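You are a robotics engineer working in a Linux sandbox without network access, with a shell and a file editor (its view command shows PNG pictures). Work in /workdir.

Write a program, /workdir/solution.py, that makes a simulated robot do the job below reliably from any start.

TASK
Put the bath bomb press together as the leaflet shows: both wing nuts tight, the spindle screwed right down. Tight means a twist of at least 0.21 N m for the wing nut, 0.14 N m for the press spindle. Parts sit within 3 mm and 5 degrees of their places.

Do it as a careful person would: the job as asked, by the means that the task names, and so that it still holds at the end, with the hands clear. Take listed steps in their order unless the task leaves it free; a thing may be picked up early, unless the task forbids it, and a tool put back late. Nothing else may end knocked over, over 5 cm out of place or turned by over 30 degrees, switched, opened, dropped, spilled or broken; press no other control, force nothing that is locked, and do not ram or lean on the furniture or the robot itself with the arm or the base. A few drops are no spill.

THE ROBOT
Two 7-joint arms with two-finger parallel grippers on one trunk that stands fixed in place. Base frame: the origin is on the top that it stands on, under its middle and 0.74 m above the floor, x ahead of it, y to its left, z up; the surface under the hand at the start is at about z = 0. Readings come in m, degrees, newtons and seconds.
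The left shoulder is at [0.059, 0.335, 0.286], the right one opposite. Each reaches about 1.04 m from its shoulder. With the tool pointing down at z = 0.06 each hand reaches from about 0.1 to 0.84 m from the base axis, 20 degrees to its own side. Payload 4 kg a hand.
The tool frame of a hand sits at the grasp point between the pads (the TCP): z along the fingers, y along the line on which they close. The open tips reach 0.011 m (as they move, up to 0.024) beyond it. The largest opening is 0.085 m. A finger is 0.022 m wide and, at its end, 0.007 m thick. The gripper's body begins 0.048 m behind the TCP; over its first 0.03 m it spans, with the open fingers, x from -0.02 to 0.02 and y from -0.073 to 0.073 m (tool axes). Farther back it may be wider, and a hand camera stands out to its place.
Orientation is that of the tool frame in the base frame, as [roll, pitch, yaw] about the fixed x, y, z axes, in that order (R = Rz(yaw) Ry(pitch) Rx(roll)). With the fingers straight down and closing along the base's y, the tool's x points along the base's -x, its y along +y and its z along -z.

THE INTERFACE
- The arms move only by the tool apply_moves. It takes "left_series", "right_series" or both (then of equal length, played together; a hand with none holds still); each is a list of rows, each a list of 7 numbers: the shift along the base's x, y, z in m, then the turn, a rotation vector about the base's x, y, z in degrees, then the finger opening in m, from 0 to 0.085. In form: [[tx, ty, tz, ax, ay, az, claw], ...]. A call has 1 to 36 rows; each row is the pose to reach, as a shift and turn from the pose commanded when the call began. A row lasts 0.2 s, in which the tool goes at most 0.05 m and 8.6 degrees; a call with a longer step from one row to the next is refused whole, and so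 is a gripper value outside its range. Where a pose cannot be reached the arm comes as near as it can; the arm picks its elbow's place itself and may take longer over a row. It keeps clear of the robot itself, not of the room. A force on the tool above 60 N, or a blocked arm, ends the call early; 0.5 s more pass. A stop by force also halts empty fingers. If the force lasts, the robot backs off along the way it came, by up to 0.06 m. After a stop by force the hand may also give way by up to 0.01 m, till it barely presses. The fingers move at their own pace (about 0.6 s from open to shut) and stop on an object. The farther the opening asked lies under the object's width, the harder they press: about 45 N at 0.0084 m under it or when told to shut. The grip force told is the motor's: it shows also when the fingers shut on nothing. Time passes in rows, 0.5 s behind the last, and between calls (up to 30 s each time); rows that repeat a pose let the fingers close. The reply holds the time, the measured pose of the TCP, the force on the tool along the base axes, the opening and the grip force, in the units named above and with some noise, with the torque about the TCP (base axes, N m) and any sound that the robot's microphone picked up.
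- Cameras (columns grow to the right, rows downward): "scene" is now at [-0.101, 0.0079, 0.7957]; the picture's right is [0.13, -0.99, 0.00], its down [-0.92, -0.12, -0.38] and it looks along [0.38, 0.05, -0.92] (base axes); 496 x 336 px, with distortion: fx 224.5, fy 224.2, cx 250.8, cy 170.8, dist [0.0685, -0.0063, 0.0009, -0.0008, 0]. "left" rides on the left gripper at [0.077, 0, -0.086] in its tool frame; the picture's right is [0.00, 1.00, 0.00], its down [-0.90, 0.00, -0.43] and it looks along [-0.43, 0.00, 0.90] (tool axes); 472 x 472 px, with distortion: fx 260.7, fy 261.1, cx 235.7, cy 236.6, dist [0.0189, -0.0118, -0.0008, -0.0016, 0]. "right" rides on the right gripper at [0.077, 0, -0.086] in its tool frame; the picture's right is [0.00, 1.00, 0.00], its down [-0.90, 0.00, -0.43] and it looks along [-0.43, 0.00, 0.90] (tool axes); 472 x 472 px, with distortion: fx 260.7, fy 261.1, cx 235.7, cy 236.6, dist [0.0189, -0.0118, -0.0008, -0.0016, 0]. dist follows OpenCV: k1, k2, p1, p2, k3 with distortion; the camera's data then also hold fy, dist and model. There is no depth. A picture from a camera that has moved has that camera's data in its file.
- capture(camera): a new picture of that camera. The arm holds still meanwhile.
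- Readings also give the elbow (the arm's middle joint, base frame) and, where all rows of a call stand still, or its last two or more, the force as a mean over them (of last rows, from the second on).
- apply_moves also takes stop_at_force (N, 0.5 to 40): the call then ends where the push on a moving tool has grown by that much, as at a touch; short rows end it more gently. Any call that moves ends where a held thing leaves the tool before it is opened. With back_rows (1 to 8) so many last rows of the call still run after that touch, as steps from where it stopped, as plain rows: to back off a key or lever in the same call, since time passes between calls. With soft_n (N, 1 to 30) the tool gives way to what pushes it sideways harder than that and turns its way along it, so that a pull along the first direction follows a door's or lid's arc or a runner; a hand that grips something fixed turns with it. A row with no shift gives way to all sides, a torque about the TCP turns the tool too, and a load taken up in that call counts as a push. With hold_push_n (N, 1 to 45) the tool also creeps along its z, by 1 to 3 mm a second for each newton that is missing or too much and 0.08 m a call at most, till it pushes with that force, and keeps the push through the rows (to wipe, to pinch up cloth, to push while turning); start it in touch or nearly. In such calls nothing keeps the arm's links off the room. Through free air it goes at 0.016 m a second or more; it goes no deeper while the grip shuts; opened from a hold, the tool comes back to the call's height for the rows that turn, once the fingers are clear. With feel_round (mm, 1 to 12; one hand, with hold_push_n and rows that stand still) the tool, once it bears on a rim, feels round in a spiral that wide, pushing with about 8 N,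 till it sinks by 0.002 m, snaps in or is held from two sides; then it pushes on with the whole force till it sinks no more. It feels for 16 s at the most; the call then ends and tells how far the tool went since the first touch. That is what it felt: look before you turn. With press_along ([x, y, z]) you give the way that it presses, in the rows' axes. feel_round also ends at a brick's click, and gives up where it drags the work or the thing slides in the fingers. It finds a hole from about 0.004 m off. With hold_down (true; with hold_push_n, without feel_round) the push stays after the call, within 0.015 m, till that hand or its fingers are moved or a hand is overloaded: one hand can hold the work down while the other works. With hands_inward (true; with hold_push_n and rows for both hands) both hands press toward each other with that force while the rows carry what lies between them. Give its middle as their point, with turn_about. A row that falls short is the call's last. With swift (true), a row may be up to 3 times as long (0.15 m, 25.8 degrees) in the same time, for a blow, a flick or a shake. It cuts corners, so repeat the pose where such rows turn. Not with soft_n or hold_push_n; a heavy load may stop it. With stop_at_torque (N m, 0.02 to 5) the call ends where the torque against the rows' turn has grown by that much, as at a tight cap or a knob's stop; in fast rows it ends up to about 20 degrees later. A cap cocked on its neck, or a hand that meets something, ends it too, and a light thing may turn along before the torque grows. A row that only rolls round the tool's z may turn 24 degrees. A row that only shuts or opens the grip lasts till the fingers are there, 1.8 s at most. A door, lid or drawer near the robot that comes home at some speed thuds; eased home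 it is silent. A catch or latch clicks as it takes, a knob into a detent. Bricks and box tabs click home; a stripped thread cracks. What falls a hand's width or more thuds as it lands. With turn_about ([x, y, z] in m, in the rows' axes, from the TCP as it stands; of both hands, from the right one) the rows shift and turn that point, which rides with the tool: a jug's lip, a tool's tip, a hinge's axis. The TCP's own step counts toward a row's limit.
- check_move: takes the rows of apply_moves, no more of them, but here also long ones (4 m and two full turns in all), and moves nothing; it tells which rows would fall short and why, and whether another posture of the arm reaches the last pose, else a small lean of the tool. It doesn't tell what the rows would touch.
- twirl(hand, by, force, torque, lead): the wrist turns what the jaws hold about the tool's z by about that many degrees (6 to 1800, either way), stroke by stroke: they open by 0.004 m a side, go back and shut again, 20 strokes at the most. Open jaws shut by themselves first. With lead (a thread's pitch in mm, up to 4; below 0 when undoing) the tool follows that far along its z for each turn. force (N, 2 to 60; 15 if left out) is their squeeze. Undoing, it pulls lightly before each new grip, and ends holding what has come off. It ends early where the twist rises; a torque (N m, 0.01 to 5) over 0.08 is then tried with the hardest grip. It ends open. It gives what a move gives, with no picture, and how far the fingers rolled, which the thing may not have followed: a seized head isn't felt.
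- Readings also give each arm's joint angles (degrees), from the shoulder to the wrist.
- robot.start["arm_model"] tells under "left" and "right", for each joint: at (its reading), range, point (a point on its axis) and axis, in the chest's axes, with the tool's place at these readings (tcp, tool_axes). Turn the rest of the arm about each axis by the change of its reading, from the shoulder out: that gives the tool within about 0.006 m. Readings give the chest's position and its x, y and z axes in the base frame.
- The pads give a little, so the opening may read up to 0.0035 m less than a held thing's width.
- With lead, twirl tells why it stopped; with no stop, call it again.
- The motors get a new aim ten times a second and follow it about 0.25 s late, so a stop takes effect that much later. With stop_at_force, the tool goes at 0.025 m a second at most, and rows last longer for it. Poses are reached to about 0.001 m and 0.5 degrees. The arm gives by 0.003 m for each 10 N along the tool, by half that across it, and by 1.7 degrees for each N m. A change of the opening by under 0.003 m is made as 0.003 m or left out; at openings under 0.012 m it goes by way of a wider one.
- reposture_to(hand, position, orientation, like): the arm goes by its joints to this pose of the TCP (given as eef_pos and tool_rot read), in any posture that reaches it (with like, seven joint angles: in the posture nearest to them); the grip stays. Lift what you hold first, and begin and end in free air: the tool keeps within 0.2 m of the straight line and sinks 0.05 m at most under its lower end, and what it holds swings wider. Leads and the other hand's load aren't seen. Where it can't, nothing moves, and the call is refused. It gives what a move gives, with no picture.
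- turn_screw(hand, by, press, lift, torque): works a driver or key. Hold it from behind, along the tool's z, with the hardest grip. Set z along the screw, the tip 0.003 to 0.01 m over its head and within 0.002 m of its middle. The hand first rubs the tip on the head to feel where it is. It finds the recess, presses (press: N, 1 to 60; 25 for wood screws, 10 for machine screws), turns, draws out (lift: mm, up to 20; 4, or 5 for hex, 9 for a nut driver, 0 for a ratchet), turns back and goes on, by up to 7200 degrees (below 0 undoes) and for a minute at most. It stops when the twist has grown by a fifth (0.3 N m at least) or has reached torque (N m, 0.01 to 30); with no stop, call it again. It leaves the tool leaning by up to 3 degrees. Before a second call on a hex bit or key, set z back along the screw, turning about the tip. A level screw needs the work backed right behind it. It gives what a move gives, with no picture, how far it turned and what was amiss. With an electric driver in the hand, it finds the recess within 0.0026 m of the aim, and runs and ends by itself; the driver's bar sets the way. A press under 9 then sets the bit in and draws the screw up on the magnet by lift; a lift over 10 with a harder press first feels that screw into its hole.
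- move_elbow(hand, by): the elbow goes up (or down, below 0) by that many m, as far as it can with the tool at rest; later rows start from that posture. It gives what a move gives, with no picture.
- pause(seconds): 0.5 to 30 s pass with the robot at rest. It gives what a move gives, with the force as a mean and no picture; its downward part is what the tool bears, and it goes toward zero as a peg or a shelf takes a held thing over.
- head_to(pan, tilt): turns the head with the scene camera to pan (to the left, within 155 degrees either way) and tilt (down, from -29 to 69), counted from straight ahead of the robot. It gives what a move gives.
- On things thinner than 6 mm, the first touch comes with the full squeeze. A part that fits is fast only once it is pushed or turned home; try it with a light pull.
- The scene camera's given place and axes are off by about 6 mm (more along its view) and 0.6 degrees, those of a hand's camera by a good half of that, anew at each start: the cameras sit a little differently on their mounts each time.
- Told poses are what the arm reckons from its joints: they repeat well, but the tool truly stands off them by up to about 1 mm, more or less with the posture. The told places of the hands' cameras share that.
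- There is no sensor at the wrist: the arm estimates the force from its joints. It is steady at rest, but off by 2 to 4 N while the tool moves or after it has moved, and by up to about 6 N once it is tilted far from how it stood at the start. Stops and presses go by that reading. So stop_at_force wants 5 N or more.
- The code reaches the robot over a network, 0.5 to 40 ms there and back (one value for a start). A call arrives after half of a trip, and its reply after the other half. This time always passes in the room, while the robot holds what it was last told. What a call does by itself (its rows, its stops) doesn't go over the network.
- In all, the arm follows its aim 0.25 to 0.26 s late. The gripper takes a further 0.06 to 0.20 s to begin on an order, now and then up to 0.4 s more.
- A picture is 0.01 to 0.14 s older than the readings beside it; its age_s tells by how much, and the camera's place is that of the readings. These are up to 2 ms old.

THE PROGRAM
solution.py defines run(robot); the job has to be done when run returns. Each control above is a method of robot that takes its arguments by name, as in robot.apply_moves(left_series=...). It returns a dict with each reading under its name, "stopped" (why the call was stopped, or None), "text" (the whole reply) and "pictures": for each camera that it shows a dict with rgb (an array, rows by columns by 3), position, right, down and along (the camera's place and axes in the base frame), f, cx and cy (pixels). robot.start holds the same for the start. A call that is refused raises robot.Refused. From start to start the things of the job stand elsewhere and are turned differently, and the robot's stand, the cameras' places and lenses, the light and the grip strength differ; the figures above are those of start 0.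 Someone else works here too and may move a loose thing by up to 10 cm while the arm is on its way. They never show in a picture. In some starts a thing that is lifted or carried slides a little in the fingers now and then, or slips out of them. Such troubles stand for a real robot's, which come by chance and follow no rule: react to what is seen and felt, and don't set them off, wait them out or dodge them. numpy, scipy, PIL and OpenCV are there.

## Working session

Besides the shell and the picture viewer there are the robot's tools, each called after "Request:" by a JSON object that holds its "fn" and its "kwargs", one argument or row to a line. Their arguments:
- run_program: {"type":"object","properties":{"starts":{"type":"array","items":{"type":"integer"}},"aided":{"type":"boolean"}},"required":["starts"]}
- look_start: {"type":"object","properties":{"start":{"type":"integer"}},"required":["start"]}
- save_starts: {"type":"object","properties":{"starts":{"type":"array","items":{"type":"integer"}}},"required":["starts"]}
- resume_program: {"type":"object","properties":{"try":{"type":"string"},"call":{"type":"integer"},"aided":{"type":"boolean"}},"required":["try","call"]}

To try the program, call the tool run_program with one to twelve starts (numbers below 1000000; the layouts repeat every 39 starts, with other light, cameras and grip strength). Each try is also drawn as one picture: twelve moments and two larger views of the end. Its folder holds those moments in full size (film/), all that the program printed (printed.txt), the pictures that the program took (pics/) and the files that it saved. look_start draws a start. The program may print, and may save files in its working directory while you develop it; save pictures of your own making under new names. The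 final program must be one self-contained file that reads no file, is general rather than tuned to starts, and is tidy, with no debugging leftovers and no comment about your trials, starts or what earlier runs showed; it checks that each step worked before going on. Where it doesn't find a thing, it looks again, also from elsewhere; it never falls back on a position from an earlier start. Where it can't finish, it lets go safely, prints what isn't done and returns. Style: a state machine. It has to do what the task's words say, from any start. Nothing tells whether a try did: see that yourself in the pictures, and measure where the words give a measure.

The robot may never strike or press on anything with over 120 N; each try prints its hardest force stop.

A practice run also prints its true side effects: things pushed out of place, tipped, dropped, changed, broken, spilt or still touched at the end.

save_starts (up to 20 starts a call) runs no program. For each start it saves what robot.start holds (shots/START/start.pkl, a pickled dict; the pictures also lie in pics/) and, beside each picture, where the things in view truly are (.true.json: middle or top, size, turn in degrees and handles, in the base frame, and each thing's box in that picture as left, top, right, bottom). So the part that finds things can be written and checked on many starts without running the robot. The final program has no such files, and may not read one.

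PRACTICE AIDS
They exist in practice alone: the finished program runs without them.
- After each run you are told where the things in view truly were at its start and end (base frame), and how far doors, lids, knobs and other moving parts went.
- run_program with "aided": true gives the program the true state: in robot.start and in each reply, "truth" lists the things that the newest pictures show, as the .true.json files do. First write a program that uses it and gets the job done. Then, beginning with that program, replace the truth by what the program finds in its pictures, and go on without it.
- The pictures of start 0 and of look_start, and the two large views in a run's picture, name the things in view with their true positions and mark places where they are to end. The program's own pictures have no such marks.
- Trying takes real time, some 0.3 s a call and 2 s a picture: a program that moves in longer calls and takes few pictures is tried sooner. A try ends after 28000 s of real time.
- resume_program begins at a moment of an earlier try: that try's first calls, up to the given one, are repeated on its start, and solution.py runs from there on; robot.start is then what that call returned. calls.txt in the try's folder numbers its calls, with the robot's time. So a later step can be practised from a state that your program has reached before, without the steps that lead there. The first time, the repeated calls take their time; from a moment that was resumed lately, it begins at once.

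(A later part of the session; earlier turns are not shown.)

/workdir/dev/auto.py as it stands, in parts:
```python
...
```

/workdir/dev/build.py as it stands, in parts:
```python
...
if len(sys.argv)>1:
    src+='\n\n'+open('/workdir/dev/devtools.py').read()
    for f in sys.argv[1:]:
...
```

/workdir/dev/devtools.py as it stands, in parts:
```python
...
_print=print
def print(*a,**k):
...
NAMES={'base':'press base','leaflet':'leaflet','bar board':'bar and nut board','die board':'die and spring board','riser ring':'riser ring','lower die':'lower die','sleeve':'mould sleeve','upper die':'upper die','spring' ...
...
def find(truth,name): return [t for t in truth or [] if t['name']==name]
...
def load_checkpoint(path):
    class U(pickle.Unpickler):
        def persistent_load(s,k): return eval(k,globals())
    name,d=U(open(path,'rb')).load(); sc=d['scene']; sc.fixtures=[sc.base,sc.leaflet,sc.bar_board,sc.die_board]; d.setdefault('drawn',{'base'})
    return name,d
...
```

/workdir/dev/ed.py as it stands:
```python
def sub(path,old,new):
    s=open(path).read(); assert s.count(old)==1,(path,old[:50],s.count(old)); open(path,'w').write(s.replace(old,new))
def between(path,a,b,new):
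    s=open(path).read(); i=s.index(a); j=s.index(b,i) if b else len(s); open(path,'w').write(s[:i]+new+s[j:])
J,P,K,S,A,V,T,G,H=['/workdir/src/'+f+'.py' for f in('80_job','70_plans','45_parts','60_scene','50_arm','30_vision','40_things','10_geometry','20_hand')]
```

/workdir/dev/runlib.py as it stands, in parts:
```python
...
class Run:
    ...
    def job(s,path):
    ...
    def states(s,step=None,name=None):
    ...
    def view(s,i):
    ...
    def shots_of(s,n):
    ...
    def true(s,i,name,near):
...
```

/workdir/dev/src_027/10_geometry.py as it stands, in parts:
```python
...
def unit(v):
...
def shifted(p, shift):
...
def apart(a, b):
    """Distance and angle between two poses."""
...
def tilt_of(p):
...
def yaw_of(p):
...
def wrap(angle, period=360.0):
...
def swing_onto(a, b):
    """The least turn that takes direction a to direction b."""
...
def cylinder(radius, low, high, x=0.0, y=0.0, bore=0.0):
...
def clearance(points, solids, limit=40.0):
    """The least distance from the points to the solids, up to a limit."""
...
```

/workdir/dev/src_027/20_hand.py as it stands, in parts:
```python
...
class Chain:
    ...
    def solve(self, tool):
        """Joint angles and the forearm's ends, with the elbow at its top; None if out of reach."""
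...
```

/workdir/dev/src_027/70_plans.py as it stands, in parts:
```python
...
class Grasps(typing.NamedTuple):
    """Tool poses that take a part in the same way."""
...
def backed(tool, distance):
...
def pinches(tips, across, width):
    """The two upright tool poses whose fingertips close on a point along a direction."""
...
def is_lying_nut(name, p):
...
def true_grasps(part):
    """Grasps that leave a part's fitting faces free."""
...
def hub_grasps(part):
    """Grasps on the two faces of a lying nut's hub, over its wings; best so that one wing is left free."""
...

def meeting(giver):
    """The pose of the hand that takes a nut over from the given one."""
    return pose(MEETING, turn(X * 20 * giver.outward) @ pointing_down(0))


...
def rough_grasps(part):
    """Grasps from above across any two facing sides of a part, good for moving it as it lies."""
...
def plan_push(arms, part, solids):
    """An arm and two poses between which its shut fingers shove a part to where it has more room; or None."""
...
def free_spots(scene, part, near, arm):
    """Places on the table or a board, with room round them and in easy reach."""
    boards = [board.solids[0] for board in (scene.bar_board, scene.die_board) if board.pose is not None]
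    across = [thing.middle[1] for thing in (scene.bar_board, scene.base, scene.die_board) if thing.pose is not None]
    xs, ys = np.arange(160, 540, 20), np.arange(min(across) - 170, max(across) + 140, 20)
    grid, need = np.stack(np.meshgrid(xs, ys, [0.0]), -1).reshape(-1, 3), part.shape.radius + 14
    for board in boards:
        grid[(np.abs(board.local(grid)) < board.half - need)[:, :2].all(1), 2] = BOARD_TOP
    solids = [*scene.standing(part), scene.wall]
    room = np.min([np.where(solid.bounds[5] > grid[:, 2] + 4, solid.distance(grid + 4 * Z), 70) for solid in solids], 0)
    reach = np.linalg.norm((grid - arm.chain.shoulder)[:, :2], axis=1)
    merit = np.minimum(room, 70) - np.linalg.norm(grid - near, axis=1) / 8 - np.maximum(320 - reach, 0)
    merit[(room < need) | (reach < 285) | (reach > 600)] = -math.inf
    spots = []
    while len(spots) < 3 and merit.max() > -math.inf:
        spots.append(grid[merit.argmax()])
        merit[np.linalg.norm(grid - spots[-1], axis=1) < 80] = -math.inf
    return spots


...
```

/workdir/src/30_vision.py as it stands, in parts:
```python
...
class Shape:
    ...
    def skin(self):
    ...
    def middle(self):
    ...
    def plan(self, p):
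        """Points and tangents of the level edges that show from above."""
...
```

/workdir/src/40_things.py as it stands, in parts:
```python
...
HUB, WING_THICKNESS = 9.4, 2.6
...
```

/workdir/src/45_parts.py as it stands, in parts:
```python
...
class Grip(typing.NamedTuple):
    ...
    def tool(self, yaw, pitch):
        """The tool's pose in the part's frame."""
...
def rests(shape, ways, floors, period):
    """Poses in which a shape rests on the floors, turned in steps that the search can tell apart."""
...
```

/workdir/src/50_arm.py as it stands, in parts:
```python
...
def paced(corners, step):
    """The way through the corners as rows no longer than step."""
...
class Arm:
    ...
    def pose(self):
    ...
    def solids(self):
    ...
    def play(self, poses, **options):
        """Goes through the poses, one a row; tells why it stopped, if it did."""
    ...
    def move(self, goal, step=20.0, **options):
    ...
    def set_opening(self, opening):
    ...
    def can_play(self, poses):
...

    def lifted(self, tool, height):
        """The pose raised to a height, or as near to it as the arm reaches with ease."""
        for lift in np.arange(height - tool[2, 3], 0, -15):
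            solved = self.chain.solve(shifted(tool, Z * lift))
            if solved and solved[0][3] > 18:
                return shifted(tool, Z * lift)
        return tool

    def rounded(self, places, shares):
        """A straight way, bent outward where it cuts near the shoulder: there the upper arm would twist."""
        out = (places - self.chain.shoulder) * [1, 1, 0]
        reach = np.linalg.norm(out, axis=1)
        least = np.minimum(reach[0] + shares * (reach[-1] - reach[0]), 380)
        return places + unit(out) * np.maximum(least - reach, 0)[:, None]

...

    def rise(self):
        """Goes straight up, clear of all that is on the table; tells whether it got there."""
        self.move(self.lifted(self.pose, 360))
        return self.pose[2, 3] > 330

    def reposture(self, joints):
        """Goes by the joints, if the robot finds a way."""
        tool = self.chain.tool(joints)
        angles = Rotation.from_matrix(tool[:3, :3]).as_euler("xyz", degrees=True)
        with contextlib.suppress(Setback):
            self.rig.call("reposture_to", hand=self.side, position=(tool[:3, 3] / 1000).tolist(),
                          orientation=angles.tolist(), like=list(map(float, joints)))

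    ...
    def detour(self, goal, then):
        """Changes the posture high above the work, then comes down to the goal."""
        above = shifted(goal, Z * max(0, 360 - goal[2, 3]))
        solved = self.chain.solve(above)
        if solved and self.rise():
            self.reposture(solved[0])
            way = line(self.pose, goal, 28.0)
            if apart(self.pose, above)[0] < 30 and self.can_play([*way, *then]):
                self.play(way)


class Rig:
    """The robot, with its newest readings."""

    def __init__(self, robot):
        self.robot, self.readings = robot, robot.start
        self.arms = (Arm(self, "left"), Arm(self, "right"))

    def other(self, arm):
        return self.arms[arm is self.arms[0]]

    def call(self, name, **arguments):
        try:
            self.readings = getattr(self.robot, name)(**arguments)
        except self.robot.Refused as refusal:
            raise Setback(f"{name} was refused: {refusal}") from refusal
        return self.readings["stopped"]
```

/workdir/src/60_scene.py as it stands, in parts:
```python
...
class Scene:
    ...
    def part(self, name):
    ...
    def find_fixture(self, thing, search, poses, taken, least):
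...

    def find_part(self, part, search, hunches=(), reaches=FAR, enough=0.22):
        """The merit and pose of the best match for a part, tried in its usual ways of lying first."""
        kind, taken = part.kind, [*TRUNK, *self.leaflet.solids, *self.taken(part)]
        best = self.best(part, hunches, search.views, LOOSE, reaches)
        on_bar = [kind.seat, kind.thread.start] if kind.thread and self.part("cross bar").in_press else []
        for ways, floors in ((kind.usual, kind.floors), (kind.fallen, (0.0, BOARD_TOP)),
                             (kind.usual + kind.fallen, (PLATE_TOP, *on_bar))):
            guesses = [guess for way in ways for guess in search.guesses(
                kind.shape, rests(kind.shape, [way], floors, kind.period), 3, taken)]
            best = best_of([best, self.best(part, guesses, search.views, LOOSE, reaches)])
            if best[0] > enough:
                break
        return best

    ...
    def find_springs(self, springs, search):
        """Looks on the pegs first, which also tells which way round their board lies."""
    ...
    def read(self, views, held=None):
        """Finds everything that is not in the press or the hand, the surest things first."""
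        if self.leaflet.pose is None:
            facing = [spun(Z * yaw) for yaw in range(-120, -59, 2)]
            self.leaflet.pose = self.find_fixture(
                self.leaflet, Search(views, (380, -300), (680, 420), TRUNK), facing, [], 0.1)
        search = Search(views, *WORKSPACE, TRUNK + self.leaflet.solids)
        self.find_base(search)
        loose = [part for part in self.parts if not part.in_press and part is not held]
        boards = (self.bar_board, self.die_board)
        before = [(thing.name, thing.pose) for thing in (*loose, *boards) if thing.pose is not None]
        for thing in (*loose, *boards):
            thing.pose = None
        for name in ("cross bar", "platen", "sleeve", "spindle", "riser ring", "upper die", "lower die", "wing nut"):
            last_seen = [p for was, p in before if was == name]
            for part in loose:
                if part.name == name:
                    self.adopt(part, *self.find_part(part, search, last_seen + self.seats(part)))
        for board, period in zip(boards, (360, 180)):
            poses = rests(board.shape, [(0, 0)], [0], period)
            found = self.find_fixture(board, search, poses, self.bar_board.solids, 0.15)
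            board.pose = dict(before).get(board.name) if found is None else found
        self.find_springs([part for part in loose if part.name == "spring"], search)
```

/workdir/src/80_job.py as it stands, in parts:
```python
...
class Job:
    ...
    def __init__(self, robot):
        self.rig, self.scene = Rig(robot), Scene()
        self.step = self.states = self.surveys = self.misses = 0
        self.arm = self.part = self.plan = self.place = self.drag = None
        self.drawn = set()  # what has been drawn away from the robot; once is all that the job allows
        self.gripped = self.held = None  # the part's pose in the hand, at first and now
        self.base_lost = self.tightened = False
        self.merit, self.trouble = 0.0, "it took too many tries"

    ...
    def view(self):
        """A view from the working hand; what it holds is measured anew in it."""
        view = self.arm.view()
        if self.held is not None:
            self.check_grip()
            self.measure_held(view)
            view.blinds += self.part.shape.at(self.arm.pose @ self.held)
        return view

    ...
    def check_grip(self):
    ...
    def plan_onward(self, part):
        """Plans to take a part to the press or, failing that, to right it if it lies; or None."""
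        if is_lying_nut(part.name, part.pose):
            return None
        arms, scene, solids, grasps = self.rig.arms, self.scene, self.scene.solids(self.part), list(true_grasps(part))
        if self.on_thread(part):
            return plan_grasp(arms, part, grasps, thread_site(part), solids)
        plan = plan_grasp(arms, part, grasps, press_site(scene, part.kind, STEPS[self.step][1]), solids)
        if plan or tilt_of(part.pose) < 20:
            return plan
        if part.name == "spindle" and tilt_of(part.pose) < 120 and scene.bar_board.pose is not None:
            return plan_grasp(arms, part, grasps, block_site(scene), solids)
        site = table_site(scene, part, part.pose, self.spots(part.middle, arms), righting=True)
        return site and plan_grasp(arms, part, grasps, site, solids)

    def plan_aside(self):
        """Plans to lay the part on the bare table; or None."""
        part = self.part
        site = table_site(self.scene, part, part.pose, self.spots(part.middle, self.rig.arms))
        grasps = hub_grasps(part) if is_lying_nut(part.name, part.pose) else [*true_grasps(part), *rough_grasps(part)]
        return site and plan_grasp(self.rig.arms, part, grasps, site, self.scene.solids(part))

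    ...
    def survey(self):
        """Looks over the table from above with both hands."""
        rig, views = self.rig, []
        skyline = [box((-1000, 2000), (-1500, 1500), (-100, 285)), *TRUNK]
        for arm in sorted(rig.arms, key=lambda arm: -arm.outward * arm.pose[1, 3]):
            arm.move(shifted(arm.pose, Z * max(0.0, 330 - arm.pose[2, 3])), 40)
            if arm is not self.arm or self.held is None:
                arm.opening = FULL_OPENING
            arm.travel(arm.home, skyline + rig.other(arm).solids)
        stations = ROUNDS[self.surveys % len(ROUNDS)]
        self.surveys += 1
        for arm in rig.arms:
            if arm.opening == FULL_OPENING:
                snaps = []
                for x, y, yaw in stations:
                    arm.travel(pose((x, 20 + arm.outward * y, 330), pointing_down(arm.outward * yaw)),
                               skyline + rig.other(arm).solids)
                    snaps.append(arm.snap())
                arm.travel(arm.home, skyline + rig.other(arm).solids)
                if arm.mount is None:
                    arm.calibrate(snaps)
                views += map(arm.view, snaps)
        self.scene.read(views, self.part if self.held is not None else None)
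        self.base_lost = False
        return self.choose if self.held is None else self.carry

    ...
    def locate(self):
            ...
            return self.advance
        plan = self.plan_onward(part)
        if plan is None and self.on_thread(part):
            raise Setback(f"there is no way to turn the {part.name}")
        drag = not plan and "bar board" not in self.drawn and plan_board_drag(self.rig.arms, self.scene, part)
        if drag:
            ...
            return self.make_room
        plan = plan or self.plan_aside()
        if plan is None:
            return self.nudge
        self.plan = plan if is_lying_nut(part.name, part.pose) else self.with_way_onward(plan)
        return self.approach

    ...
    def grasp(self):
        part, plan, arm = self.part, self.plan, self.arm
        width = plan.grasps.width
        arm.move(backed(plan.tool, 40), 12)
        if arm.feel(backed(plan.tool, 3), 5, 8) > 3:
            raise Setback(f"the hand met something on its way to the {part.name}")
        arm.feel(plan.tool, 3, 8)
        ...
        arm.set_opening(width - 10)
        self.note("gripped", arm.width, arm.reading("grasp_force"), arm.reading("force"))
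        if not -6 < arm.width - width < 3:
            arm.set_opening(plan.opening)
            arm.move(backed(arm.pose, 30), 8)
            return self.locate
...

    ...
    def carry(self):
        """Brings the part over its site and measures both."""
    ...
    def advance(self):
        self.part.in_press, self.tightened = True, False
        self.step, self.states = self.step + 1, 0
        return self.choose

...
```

```bash
cd /workdir; cat > /tmp/t1.py <<'E'
exec(open('/workdir/dev/runlib.py').read())
R=Run('028_start67')
for n,nm in ((373,'nudge'),(420,'approach')):
    p=[p for m,st,_,p in R.states(8,nm) if m==n][0]; job=R.job(p); part=job.part; sc=job.scene
    _print([(t.name[:6],None if t.pose is None else (*t.middle.round().astype(int).tolist(),round(tilt_of(t.pose)),round(yaw_of(t.pose)))) for t in [sc.base,sc.bar_board,sc.die_board,*sc.parts[8:]]])
    _print(part.pose.round(2)); skin=carry(part.pose,part.shape.skin); _print(skin.min(0),skin.max(0))
    _print(job.plan_aside() is not None, plan_push(job.rig.arms,part,sc.solids(part)) is not None, len(list(hub_grasps(part))))
    _print(sorted(round(clearance(skin,[s]),1) for s in sc.solids(part))[:4])
E
python3 /tmp/t1.py
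```

```text
[('base', (363, -15, 83, 0, 33)), ('bar bo', (312, -310, 21, 0, 54)), ('die bo', (392, 251, 18, 0, -90)), ('wing n', (391, -145, 4, 92, 2)), ('wing n', (386, -323, 14, 90, -86)), ('spindl', (324, -401, 44, 1, -6))]
[[   0.07   -0.02   -1.    396.44]
 [  -0.94    0.32   -0.07 -322.16]
 [   0.32    0.95   -0.     13.75]
 [   0.      0.      0.      1.  ]]
[ 375.83 -340.04    6.75] [ 396.92 -306.72   20.74]
False False 25
[-4.9, -1.2, 6.8, 40.0]
[('base', (362, -15, 84, 0, 33)), ('bar bo', (391, 251, 21, 0, -90)), ('die bo', (311, -310, 18, 0, -125)), ('wing n', (390, -144, 7, 95, 1)), ('wing n', (386, -323, 15, 90, -89)), ('spindl', (323, -400, 46, 3, -6))]
[[   0.02   -0.01   -1.    396.35]
 [  -0.96    0.29   -0.02 -322.61]
 [   0.29    0.96    0.     14.97]
 [   0.      0.      0.      1.  ]]
[ 376.19 -339.84    7.98] [ 396.49 -306.13   21.96]
True True 25
[-0.0, 8.0, 24.3, 28.3]
```

```bash
cd /workdir; python3 - <<'E'
exec(open('/workdir/dev/ed.py').read())
sub(S,'''    def find_part(self, part, search, hunches''','''    def find_board(self, board, search, last):
        """The boards look much alike: each is sought near its last place, turned much as it was.

        At first the cross bar and the platen, which lie on its rails, tell as much of the bar board.
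        """
        poses, hunch, found = rests(board.shape, [(0, 0)], [0], 360), last, None
        bar, platen = self.part("cross bar"), self.part("platen")
        if last is None and board is self.bar_board and bar.pose is not None and platen.pose is not None:
            hunch = pose(bar.middle, swing_onto(Y, unit((bar.middle - platen.middle) * [1, 1, 0])))
        if hunch is not None:
            alike = [p for p in poses if p[:3, 0] @ hunch[:3, 0] > 0.7]
            elsewhere = cylinder(2000, -50, 50, *hunch[:2, 3], bore=120)
            found = self.find_fixture(board, search, alike, [elsewhere], 0.15)
        if found is None and last is None:
            found = self.find_fixture(board, search, poses, self.bar_board.solids, 0.15)
        board.pose = last if found is None else found

    def find_part(self, part, search, hunches''')
between(S,'        for board, period in zip(boards, (360, 180)):','        self.find_springs([part','''        for board in boards:
            self.find_board(board, search, dict(before).get(board.name))
''')
# reach
between(A,'    def rise(self):','    def reposture(','''    def climb(self, tool, height):
        """The corners of a way up from a pose: straight up, then in toward the shoulder if the arm is too short."""
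        top = shifted(tool, Z * max(0.0, height - tool[2, 3]))
        inward = unit((self.chain.shoulder - tool[:3, 3]) * [1, 1, 0])
        drawn_in = (shifted(top, inward * pull) for pull in range(0, 300, 15))
        return [tool, self.lifted(tool, height), next(filter(self.at_ease, drawn_in), top)]

    def rise(self, height=360):
        """Goes up, clear of all that is on the table; tells whether it got there."""
        self.play(paced(self.climb(self.pose, height), 30.0))
        return self.pose[2, 3] > height - 30

''')
between(A,'    def lifted(self','    def rounded(','''    def at_ease(self, tool):
        """Whether the arm reaches a pose with its elbow still bent."""
        solved = self.chain.solve(tool)
        return solved is not None and solved[0][3] > 18

    def lifted(self, tool, height):
        """The pose raised to a height, or as near to it as the arm reaches with ease."""
        raised = (shifted(tool, Z * lift) for lift in np.arange(height - tool[2, 3], 0, -15))
        return next(filter(self.at_ease, raised), tool)

''')
between(A,'        above = shifted(goal, Z * max(0, 360 - goal[2, 3]))','\n\nclass Rig','''        _, over, above = self.climb(goal, 360)
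        solved = self.chain.solve(above)
        if solved and self.rise():
            self.reposture(solved[0])
            way = paced([self.pose, over, goal], 28.0)
            if apart(self.pose, above)[0] < 30 and self.can_play([*way, *then]):
                self.play(way)
''')
sub(J,'            arm.move(shifted(arm.pose, Z * max(0.0, 330 - arm.pose[2, 3])), 40)\n','            arm.rise(330)\n')
# nut grasps
sub(P,'def meeting(giver):','''def wing_grasps(part):
    """Grasps on the faces of a standing nut's wings, which need no room beside its hub."""
    tools = pinches(carry(part.pose, Z * (HUB + 1.5)), part.pose[:3, 1], WING_THICKNESS)
    yield Grasps(6, WING_THICKNESS, 2.5, part.pose, tools)


def meeting(giver):''')
sub(J,'''        grasps = hub_grasps(part) if is_lying_nut(part.name, part.pose) else [*true_grasps(part), *rough_grasps(part)]
''','''        if is_lying_nut(part.name, part.pose):
            grasps = hub_grasps(part)
        else:
            grasps = [*true_grasps(part), *(wing_grasps if part.name == "wing nut" else rough_grasps)(part)]
''')
sub(J,'''        self.step = self.states = self.surveys = self.misses = 0
''','''        self.step = self.states = self.surveys = 0
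        self.fumbles = self.misses = 0  # failed tries to take the part, and to set it down
''')
sub(J,'''        plan = plan or self.plan_aside()
        if plan is None:
            return self.nudge
''','''        plan = plan or (self.fumbles < 2 and self.plan_aside())
        if not plan:
            return self.nudge
''')
sub(J,'''        part = self.part
        push = plan_push(''','''        part, self.fumbles = self.part, 0
        push = plan_push(''')
sub(J,'''        width = plan.grasps.width
        arm.move(backed(plan.tool, 40), 12)
''','''        width = plan.grasps.width
        self.fumbles += 1
        arm.move(backed(plan.tool, 40), 12)
''')
sub(J,'''        if not -6 < arm.width - width < 3:
            arm.set_opening(plan.opening)
''','''        if not max(width - 6, width / 3) < arm.width < width + 3:
            self.trouble = f"the fingers did not get hold of the {part.name}"
            arm.set_opening(plan.opening)
''')
sub(J,'''        self.check_grip()
        return self.hand_over if''','''        self.check_grip()
        self.fumbles = 0
        return self.hand_over if''')
sub(J,'''        self.step, self.states = self.step + 1, 0
''','''        self.step, self.states, self.fumbles = self.step + 1, 0, 0
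''')
sub('/workdir/dev/devtools.py',"d.setdefault('drawn',{'base'})","d.setdefault('drawn',{'base'}); d.setdefault('fumbles',0)")
E
cat > dev/tboards.py <<'E'
exec(open('/workdir/dev/runlib.py').read())
new='-n' in sys.argv
for pat in [a for a in sys.argv[1:] if a[0]!='-']:
  for d in sorted(glob.glob(f'/workdir/runs/{pat}*')):
    R=Run(d.split('/')[-1]); o=[]; cps=list(R.states()); last=None
    for k,(n,st,nm,p) in enumerate(cps):
        if nm!='survey': continue
        ids=R.shots_of(n)
        if len(ids)<6: continue
        nxt=[c for c in cps if c[0]>=ids[-1]][0]; sc=R.job(nxt[3]).scene
        if new:
            job=R.job(p); sc=job.scene
            if last: sc.bar_board.pose,sc.die_board.pose=last
            sc.read([R.view(i) for i in ids], job.part if job.held is not None else None); last=sc.bar_board.pose,sc.die_board.pose
        w=''
        for b in (sc.bar_board,sc.die_board):
            T=[t for i in ids for t in find(R.S[i]['truth'],NAMES[b.name])]
            if b.pose is None: w+=' None'; continue
            T=T[-1]; e=np.linalg.norm((b.middle-1000*np.array(T['centre']))[:2]); y=wrap(yaw_of(b.pose)-T.get('yaw',T.get('turn')))
            if e>4 or abs(y)>3: w+=f' {b.name[:3]} {e:.0f}mm {y:.0f}deg'
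        o.append(f'{n}:{w or "ok"}')
    _print(d.split('/')[-1],*o,flush=True)
E
python3 - <<'E'
import json,glob
print(json.load(open(sorted(glob.glob('/workdir/shots/1/pics/*.true.json'))[0])).__repr__()[:500])
E
```

```text
{'time_s': 0.0, 'things': [{'name': 'press base', 'centre': [0.186, 0.032, 0.085], 'size': [0.19, 0.11, 0.169], 'yaw': 11.0, 'tilt': 0, 'foot_top_z': [0.0, 0.169], 'box': [139, -5, 246, 37]}, {'name': 'riser ring', 'centre': [0.169, 0.203, 0.015], 'size': [0.058, 0.058, 0.014], 'yaw': -92.0, 'tilt': 0, 'foot_top_z': [0.008, 0.022]}, {'name': 'lower die', 'centre': [0.175, 0.363, 0.027], 'size': [0.048, 0.048, 0.038], 'yaw': -92.0, 'tilt': 0, 'foot_top_z': [0.008, 0.046]}, {'name': 'mould sleeve'
```

```bash
cd /workdir; time python3 dev/tboards.py 026_ 027_ 028_ 2>&1 | grep -v ':ok$' ; echo; timeout 500 python3 dev/tboards.py -n 028_start67 028_start59 2>&1 | tail
```

```text
027_start47 0: die 5mm 0deg
027_start50 0: die 5mm 0deg 142: die 5mm 0deg
027_start51 0:ok 86:ok 516: die 6mm -0deg 563: die 6mm 0deg
028_start66 0: die 6mm -0deg
028_start67 0: bar 568mm -144deg die 568mm -36deg 52: bar 1mm -180deg 374: bar 567mm 36deg die 567mm -35deg

028_start67 0:ok 52:ok 374:ok
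028_start59 0:ok 491:ok 567:ok
real	0m6.609s
user	0m4.120s
sys	0m1.942s
```

```bash
cd /workdir; (OMP_NUM_THREADS=1 timeout 560 python3 dev/tboards.py -n 026_ 027_start4 027_start5[034] 027_start77 > /tmp/b1.txt 2>&1 &  OMP_NUM_THREADS=1 timeout 560 python3 dev/tboards.py -n 028_start56 028_start6[0234689] 028_start7 > /tmp/b2.txt 2>&1; wait); cat /tmp/b1.txt /tmp/b2.txt | cut -c5- | tr '\n' ';'
```

```text
start19 0:ok 87:ok 318:ok;start22 0:ok 88:ok;start26 0:ok;start33 0:ok;start4 0:ok;start7 0:ok 256:ok;start45 0:ok 54:ok 145:ok;start47 0: die 5mm 0deg;start48 0:ok 53:ok 420:ok;start50 0: die 5mm 0deg 142: die 5mm 0deg;start53 0:ok;start54 0:ok;start77 0:ok;start56 0: die 6mm 0deg 59:ok 573:ok;start60 0:ok 482:ok;start62 0:ok;start63 0:ok;start64 0:ok;start66 0: die 6mm -0deg;start68 0: die 5mm 0deg 115:ok 325:ok;start69 0:ok 164:ok 365:ok;start70 0:ok;start71 0:ok;
```

```bash
cd /workdir; python3 dev/build.py dev/auto.py; ls runs/028_start60/cp | grep _9_ | head -20 | tr '\n' ' '; python3 - <<'E'
exec(open('/workdir/dev/runlib.py').read())
R=Run('028_start60')
job=R.job([p for m,st,_,p in R.states(9,'approach') if m==529][0])
p=job.plan_aside(); _print(p.cost,p.grasps.width,p.opening,p.tool.round(2))
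E
```

```text
0408_9_choose.pkl 0408_9_locate.pkl 0414_9_approach.pkl 0418_9_grasp.pkl 0423_9_hand_over.pkl 0424_9_carry.pkl 0427_9_insert.pkl 0429_9_release.pkl 0431_9_locate.pkl 0437_9_approach.pkl 0440_9_grasp.pkl 0445_9_hand_over.pkl 0455_9_carry.pkl 0460_9_insert.pkl 0462_9_release.pkl 0464_9_locate.pkl 0470_9_approach.pkl 0473_9_grasp.pkl 0478_9_carry.pkl 0480_9_recover.pkl 9.184044864418782 2.6 18.6 [[  0.57   0.82   0.   379.81]
 [  0.82  -0.57   0.   137.4 ]
 [  0.     0.    -1.    34.91]
 [  0.     0.     0.     1.  ]]
```

Request:
{"fn": "resume_program", "kwargs": {
  "try": "runs/028_start60",
  "call": 522,
  "aided": true
}}

```text
start 60: the program ran to its end; ended at 1283 s after 244 calls; force stops 0; side effects: none; picture: runs/029_start60/film.png
truly, at the start (base frame, m): press base middle [0.374, -0.032, 0.085], turned 6.0 degrees; riser ring middle [0.392, 0.191, 0.015], turned 22.0 degrees; lower die middle [0.445, 0.354, 0.024], turned 20.0 degrees; mould sleeve middle [0.32, 0.262, 0.039], turned 30.0 degrees; upper die middle [0.312, 0.363, 0.032], turned 95.0 degrees; press platen middle [0.257, -0.282, 0.024], turned -81.0 degrees; cross bar middle [0.321, -0.271, 0.029], turned -81.0 degrees; return spring middle [0.404, 0.281, 0.059], turned -75.0 degrees; return spring middle [0.385, 0.353, 0.059], turned -75.0 degrees; press spindle middle [0.473, -0.367, 0.021], turned -29.0 degrees; wing nut middle [0.355, -0.135, 0.007], turned 113.0 degrees; wing nut middle [0.375, -0.242, 0.017], turned -81.0 degrees; leaflet middle [0.61, -0.046, 0.133], turned -86.0 degrees; bar and nut board middle [0.316, -0.272, 0.021], turned -81.0 degrees; die and spring board middle [0.361, 0.269, 0.018], turned -75.0 degrees
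truly, at the end (base frame, m): press base middle [0.375, -0.032, 0.085], turned 5.0 degrees; riser ring middle [0.374, -0.031, 0.023], turned 30.0 degrees; mould sleeve middle [0.376, -0.031, 0.061], turned 39.0 degrees; upper die middle [0.375, -0.032, 0.092], turned 102.0 degrees; press platen middle [0.374, -0.032, 0.122], turned 5.0 degrees; cross bar middle [0.374, -0.032, 0.151], turned 5.0 degrees; return spring middle [0.444, -0.026, 0.067], turned -80.0 degrees; return spring middle [0.306, -0.038, 0.067], turned -90.0 degrees; press spindle middle [0.374, -0.032, 0.165], turned -145.0 degrees; wing nut middle [0.444, -0.025, 0.166], turned -163.0 degrees; wing nut middle [0.305, -0.038, 0.166], turned 125.0 degrees; bar and nut board middle [0.317, -0.273, 0.021], turned -81.0 degrees; die and spring board middle [0.361, 0.269, 0.018], turned -75.0 degrees
resuming /workdir/runs/028_start60/cp/0522_9_choose.pkl
```

```bash
cd /workdir; python3 dev/show.py 029_start60 9 10 | cut -c1-620
```

```text
== 029_start60

9 LOC wing nut [522 t759] seen 0.60 e[1.0 -0.4 -0.0] t0.0/0 plan left cost 9.2 w 3 lean 0 yaw 56 to table False |appr529 seen 0.70 e[1.3 -0.0 -0.0] t0.0/0 |gras532 gripped 3.6 21.6 |carr537 held 0.49 |inse540 inserted 0.1 [-0.3 -0.2] [-1.2 -0.4 2.5] |rele542
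9 LOC wing nut [544 t783] seen 0.61 e[0.9 0.1 0.9] t0.0/0 plan left cost 3.7 w 14 lean 0 yaw 89 to base True |appr550 seen 0.65 e[1.0 0.7 0.9] t0.0/0 |gras553 gripped 13.9 24.3 |carr558 held 0.55 held 0.50 base 0.76 |inse564 inserted 0.5 [0.0 0.0] [0. 0.5 7.2] |scre570 180@5.5F6 181@5.0(-0.12) 180@4.5 179@4.0 180@3.5 180@3.0 180@2.5 180@2.0 180@1.5 180@1.0 180@0.5 180@-0.0 TQ 44@-0.1(0.12) TQ 16@-0.2(0.34) TQ 14@-0.2(0.58) |veri632 base 0.81 seen 0.55 e[0.9 -0.2 -1.1] t0.1/0 |adva640
10 LOC spindle [640 t988] seen 0.45 e[-0.4 0.7 0.0] t90.0/90 plan right cost 24.6 w 48 lean 30 yaw 61 to bar board False |appr648 seen 0.42 e[-0.0 0.6 0.0] t90.0/90 |gras652 gripped 47.5 21.3 |carr657 held 0.45 held 0.45 e[-0.0 2.5 -0.9] t0.3/1 block 0.4 |inse664 inserted 31.8 [0.4 -0.1] [-0.9 2.5 -1.9] stop 668 row 2: it sank and bears again, or is held from two sides felt [-0.1 0.9 -0.9] inserted -0.8 [-0.5 0.1] [0.8 3.2 2.4] |rele669
10 LOC spindle [671 t1038] seen 0.58 e[-0.1 -0.2 -1.2] t0.0/0 plan right cost 2.5 w 41 lean 0 yaw -61 to base True |appr677 seen 0.64 e[-0.1 -0.6 -1.1] t0.0/0 |gras680 gripped 41.6 24.3 |carr685 held 0.47 e[-0.6 1.5 2.3] t0.9/0 held 0.44 e[-1.7 0.1 3.5] t0.6/0 base 0.77 guide 0.87 |inse692 inserted 5.3 [-1.1 0.4] [-2. 3.8 1.8] felt [-0.9 0.7 4.1] inserted 1.9 [-0.8 0.5] [1.5 1.7 -1.7] |scre696 180@9.1 181@8.2 180@7.4F6 180@6.5 TQ 143@5.8 37@5.6 180@4.7 180@3.9 180@3.0F6 180@2.1 TQ 174@1.3 187@0.4 180@-0.5(0.23) TQ 2@-0.5(0.79) |veri757 base 0.75 seen 0.56 e[-0.3 -0.0 -1.8] t0.7/0 |adva764
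```

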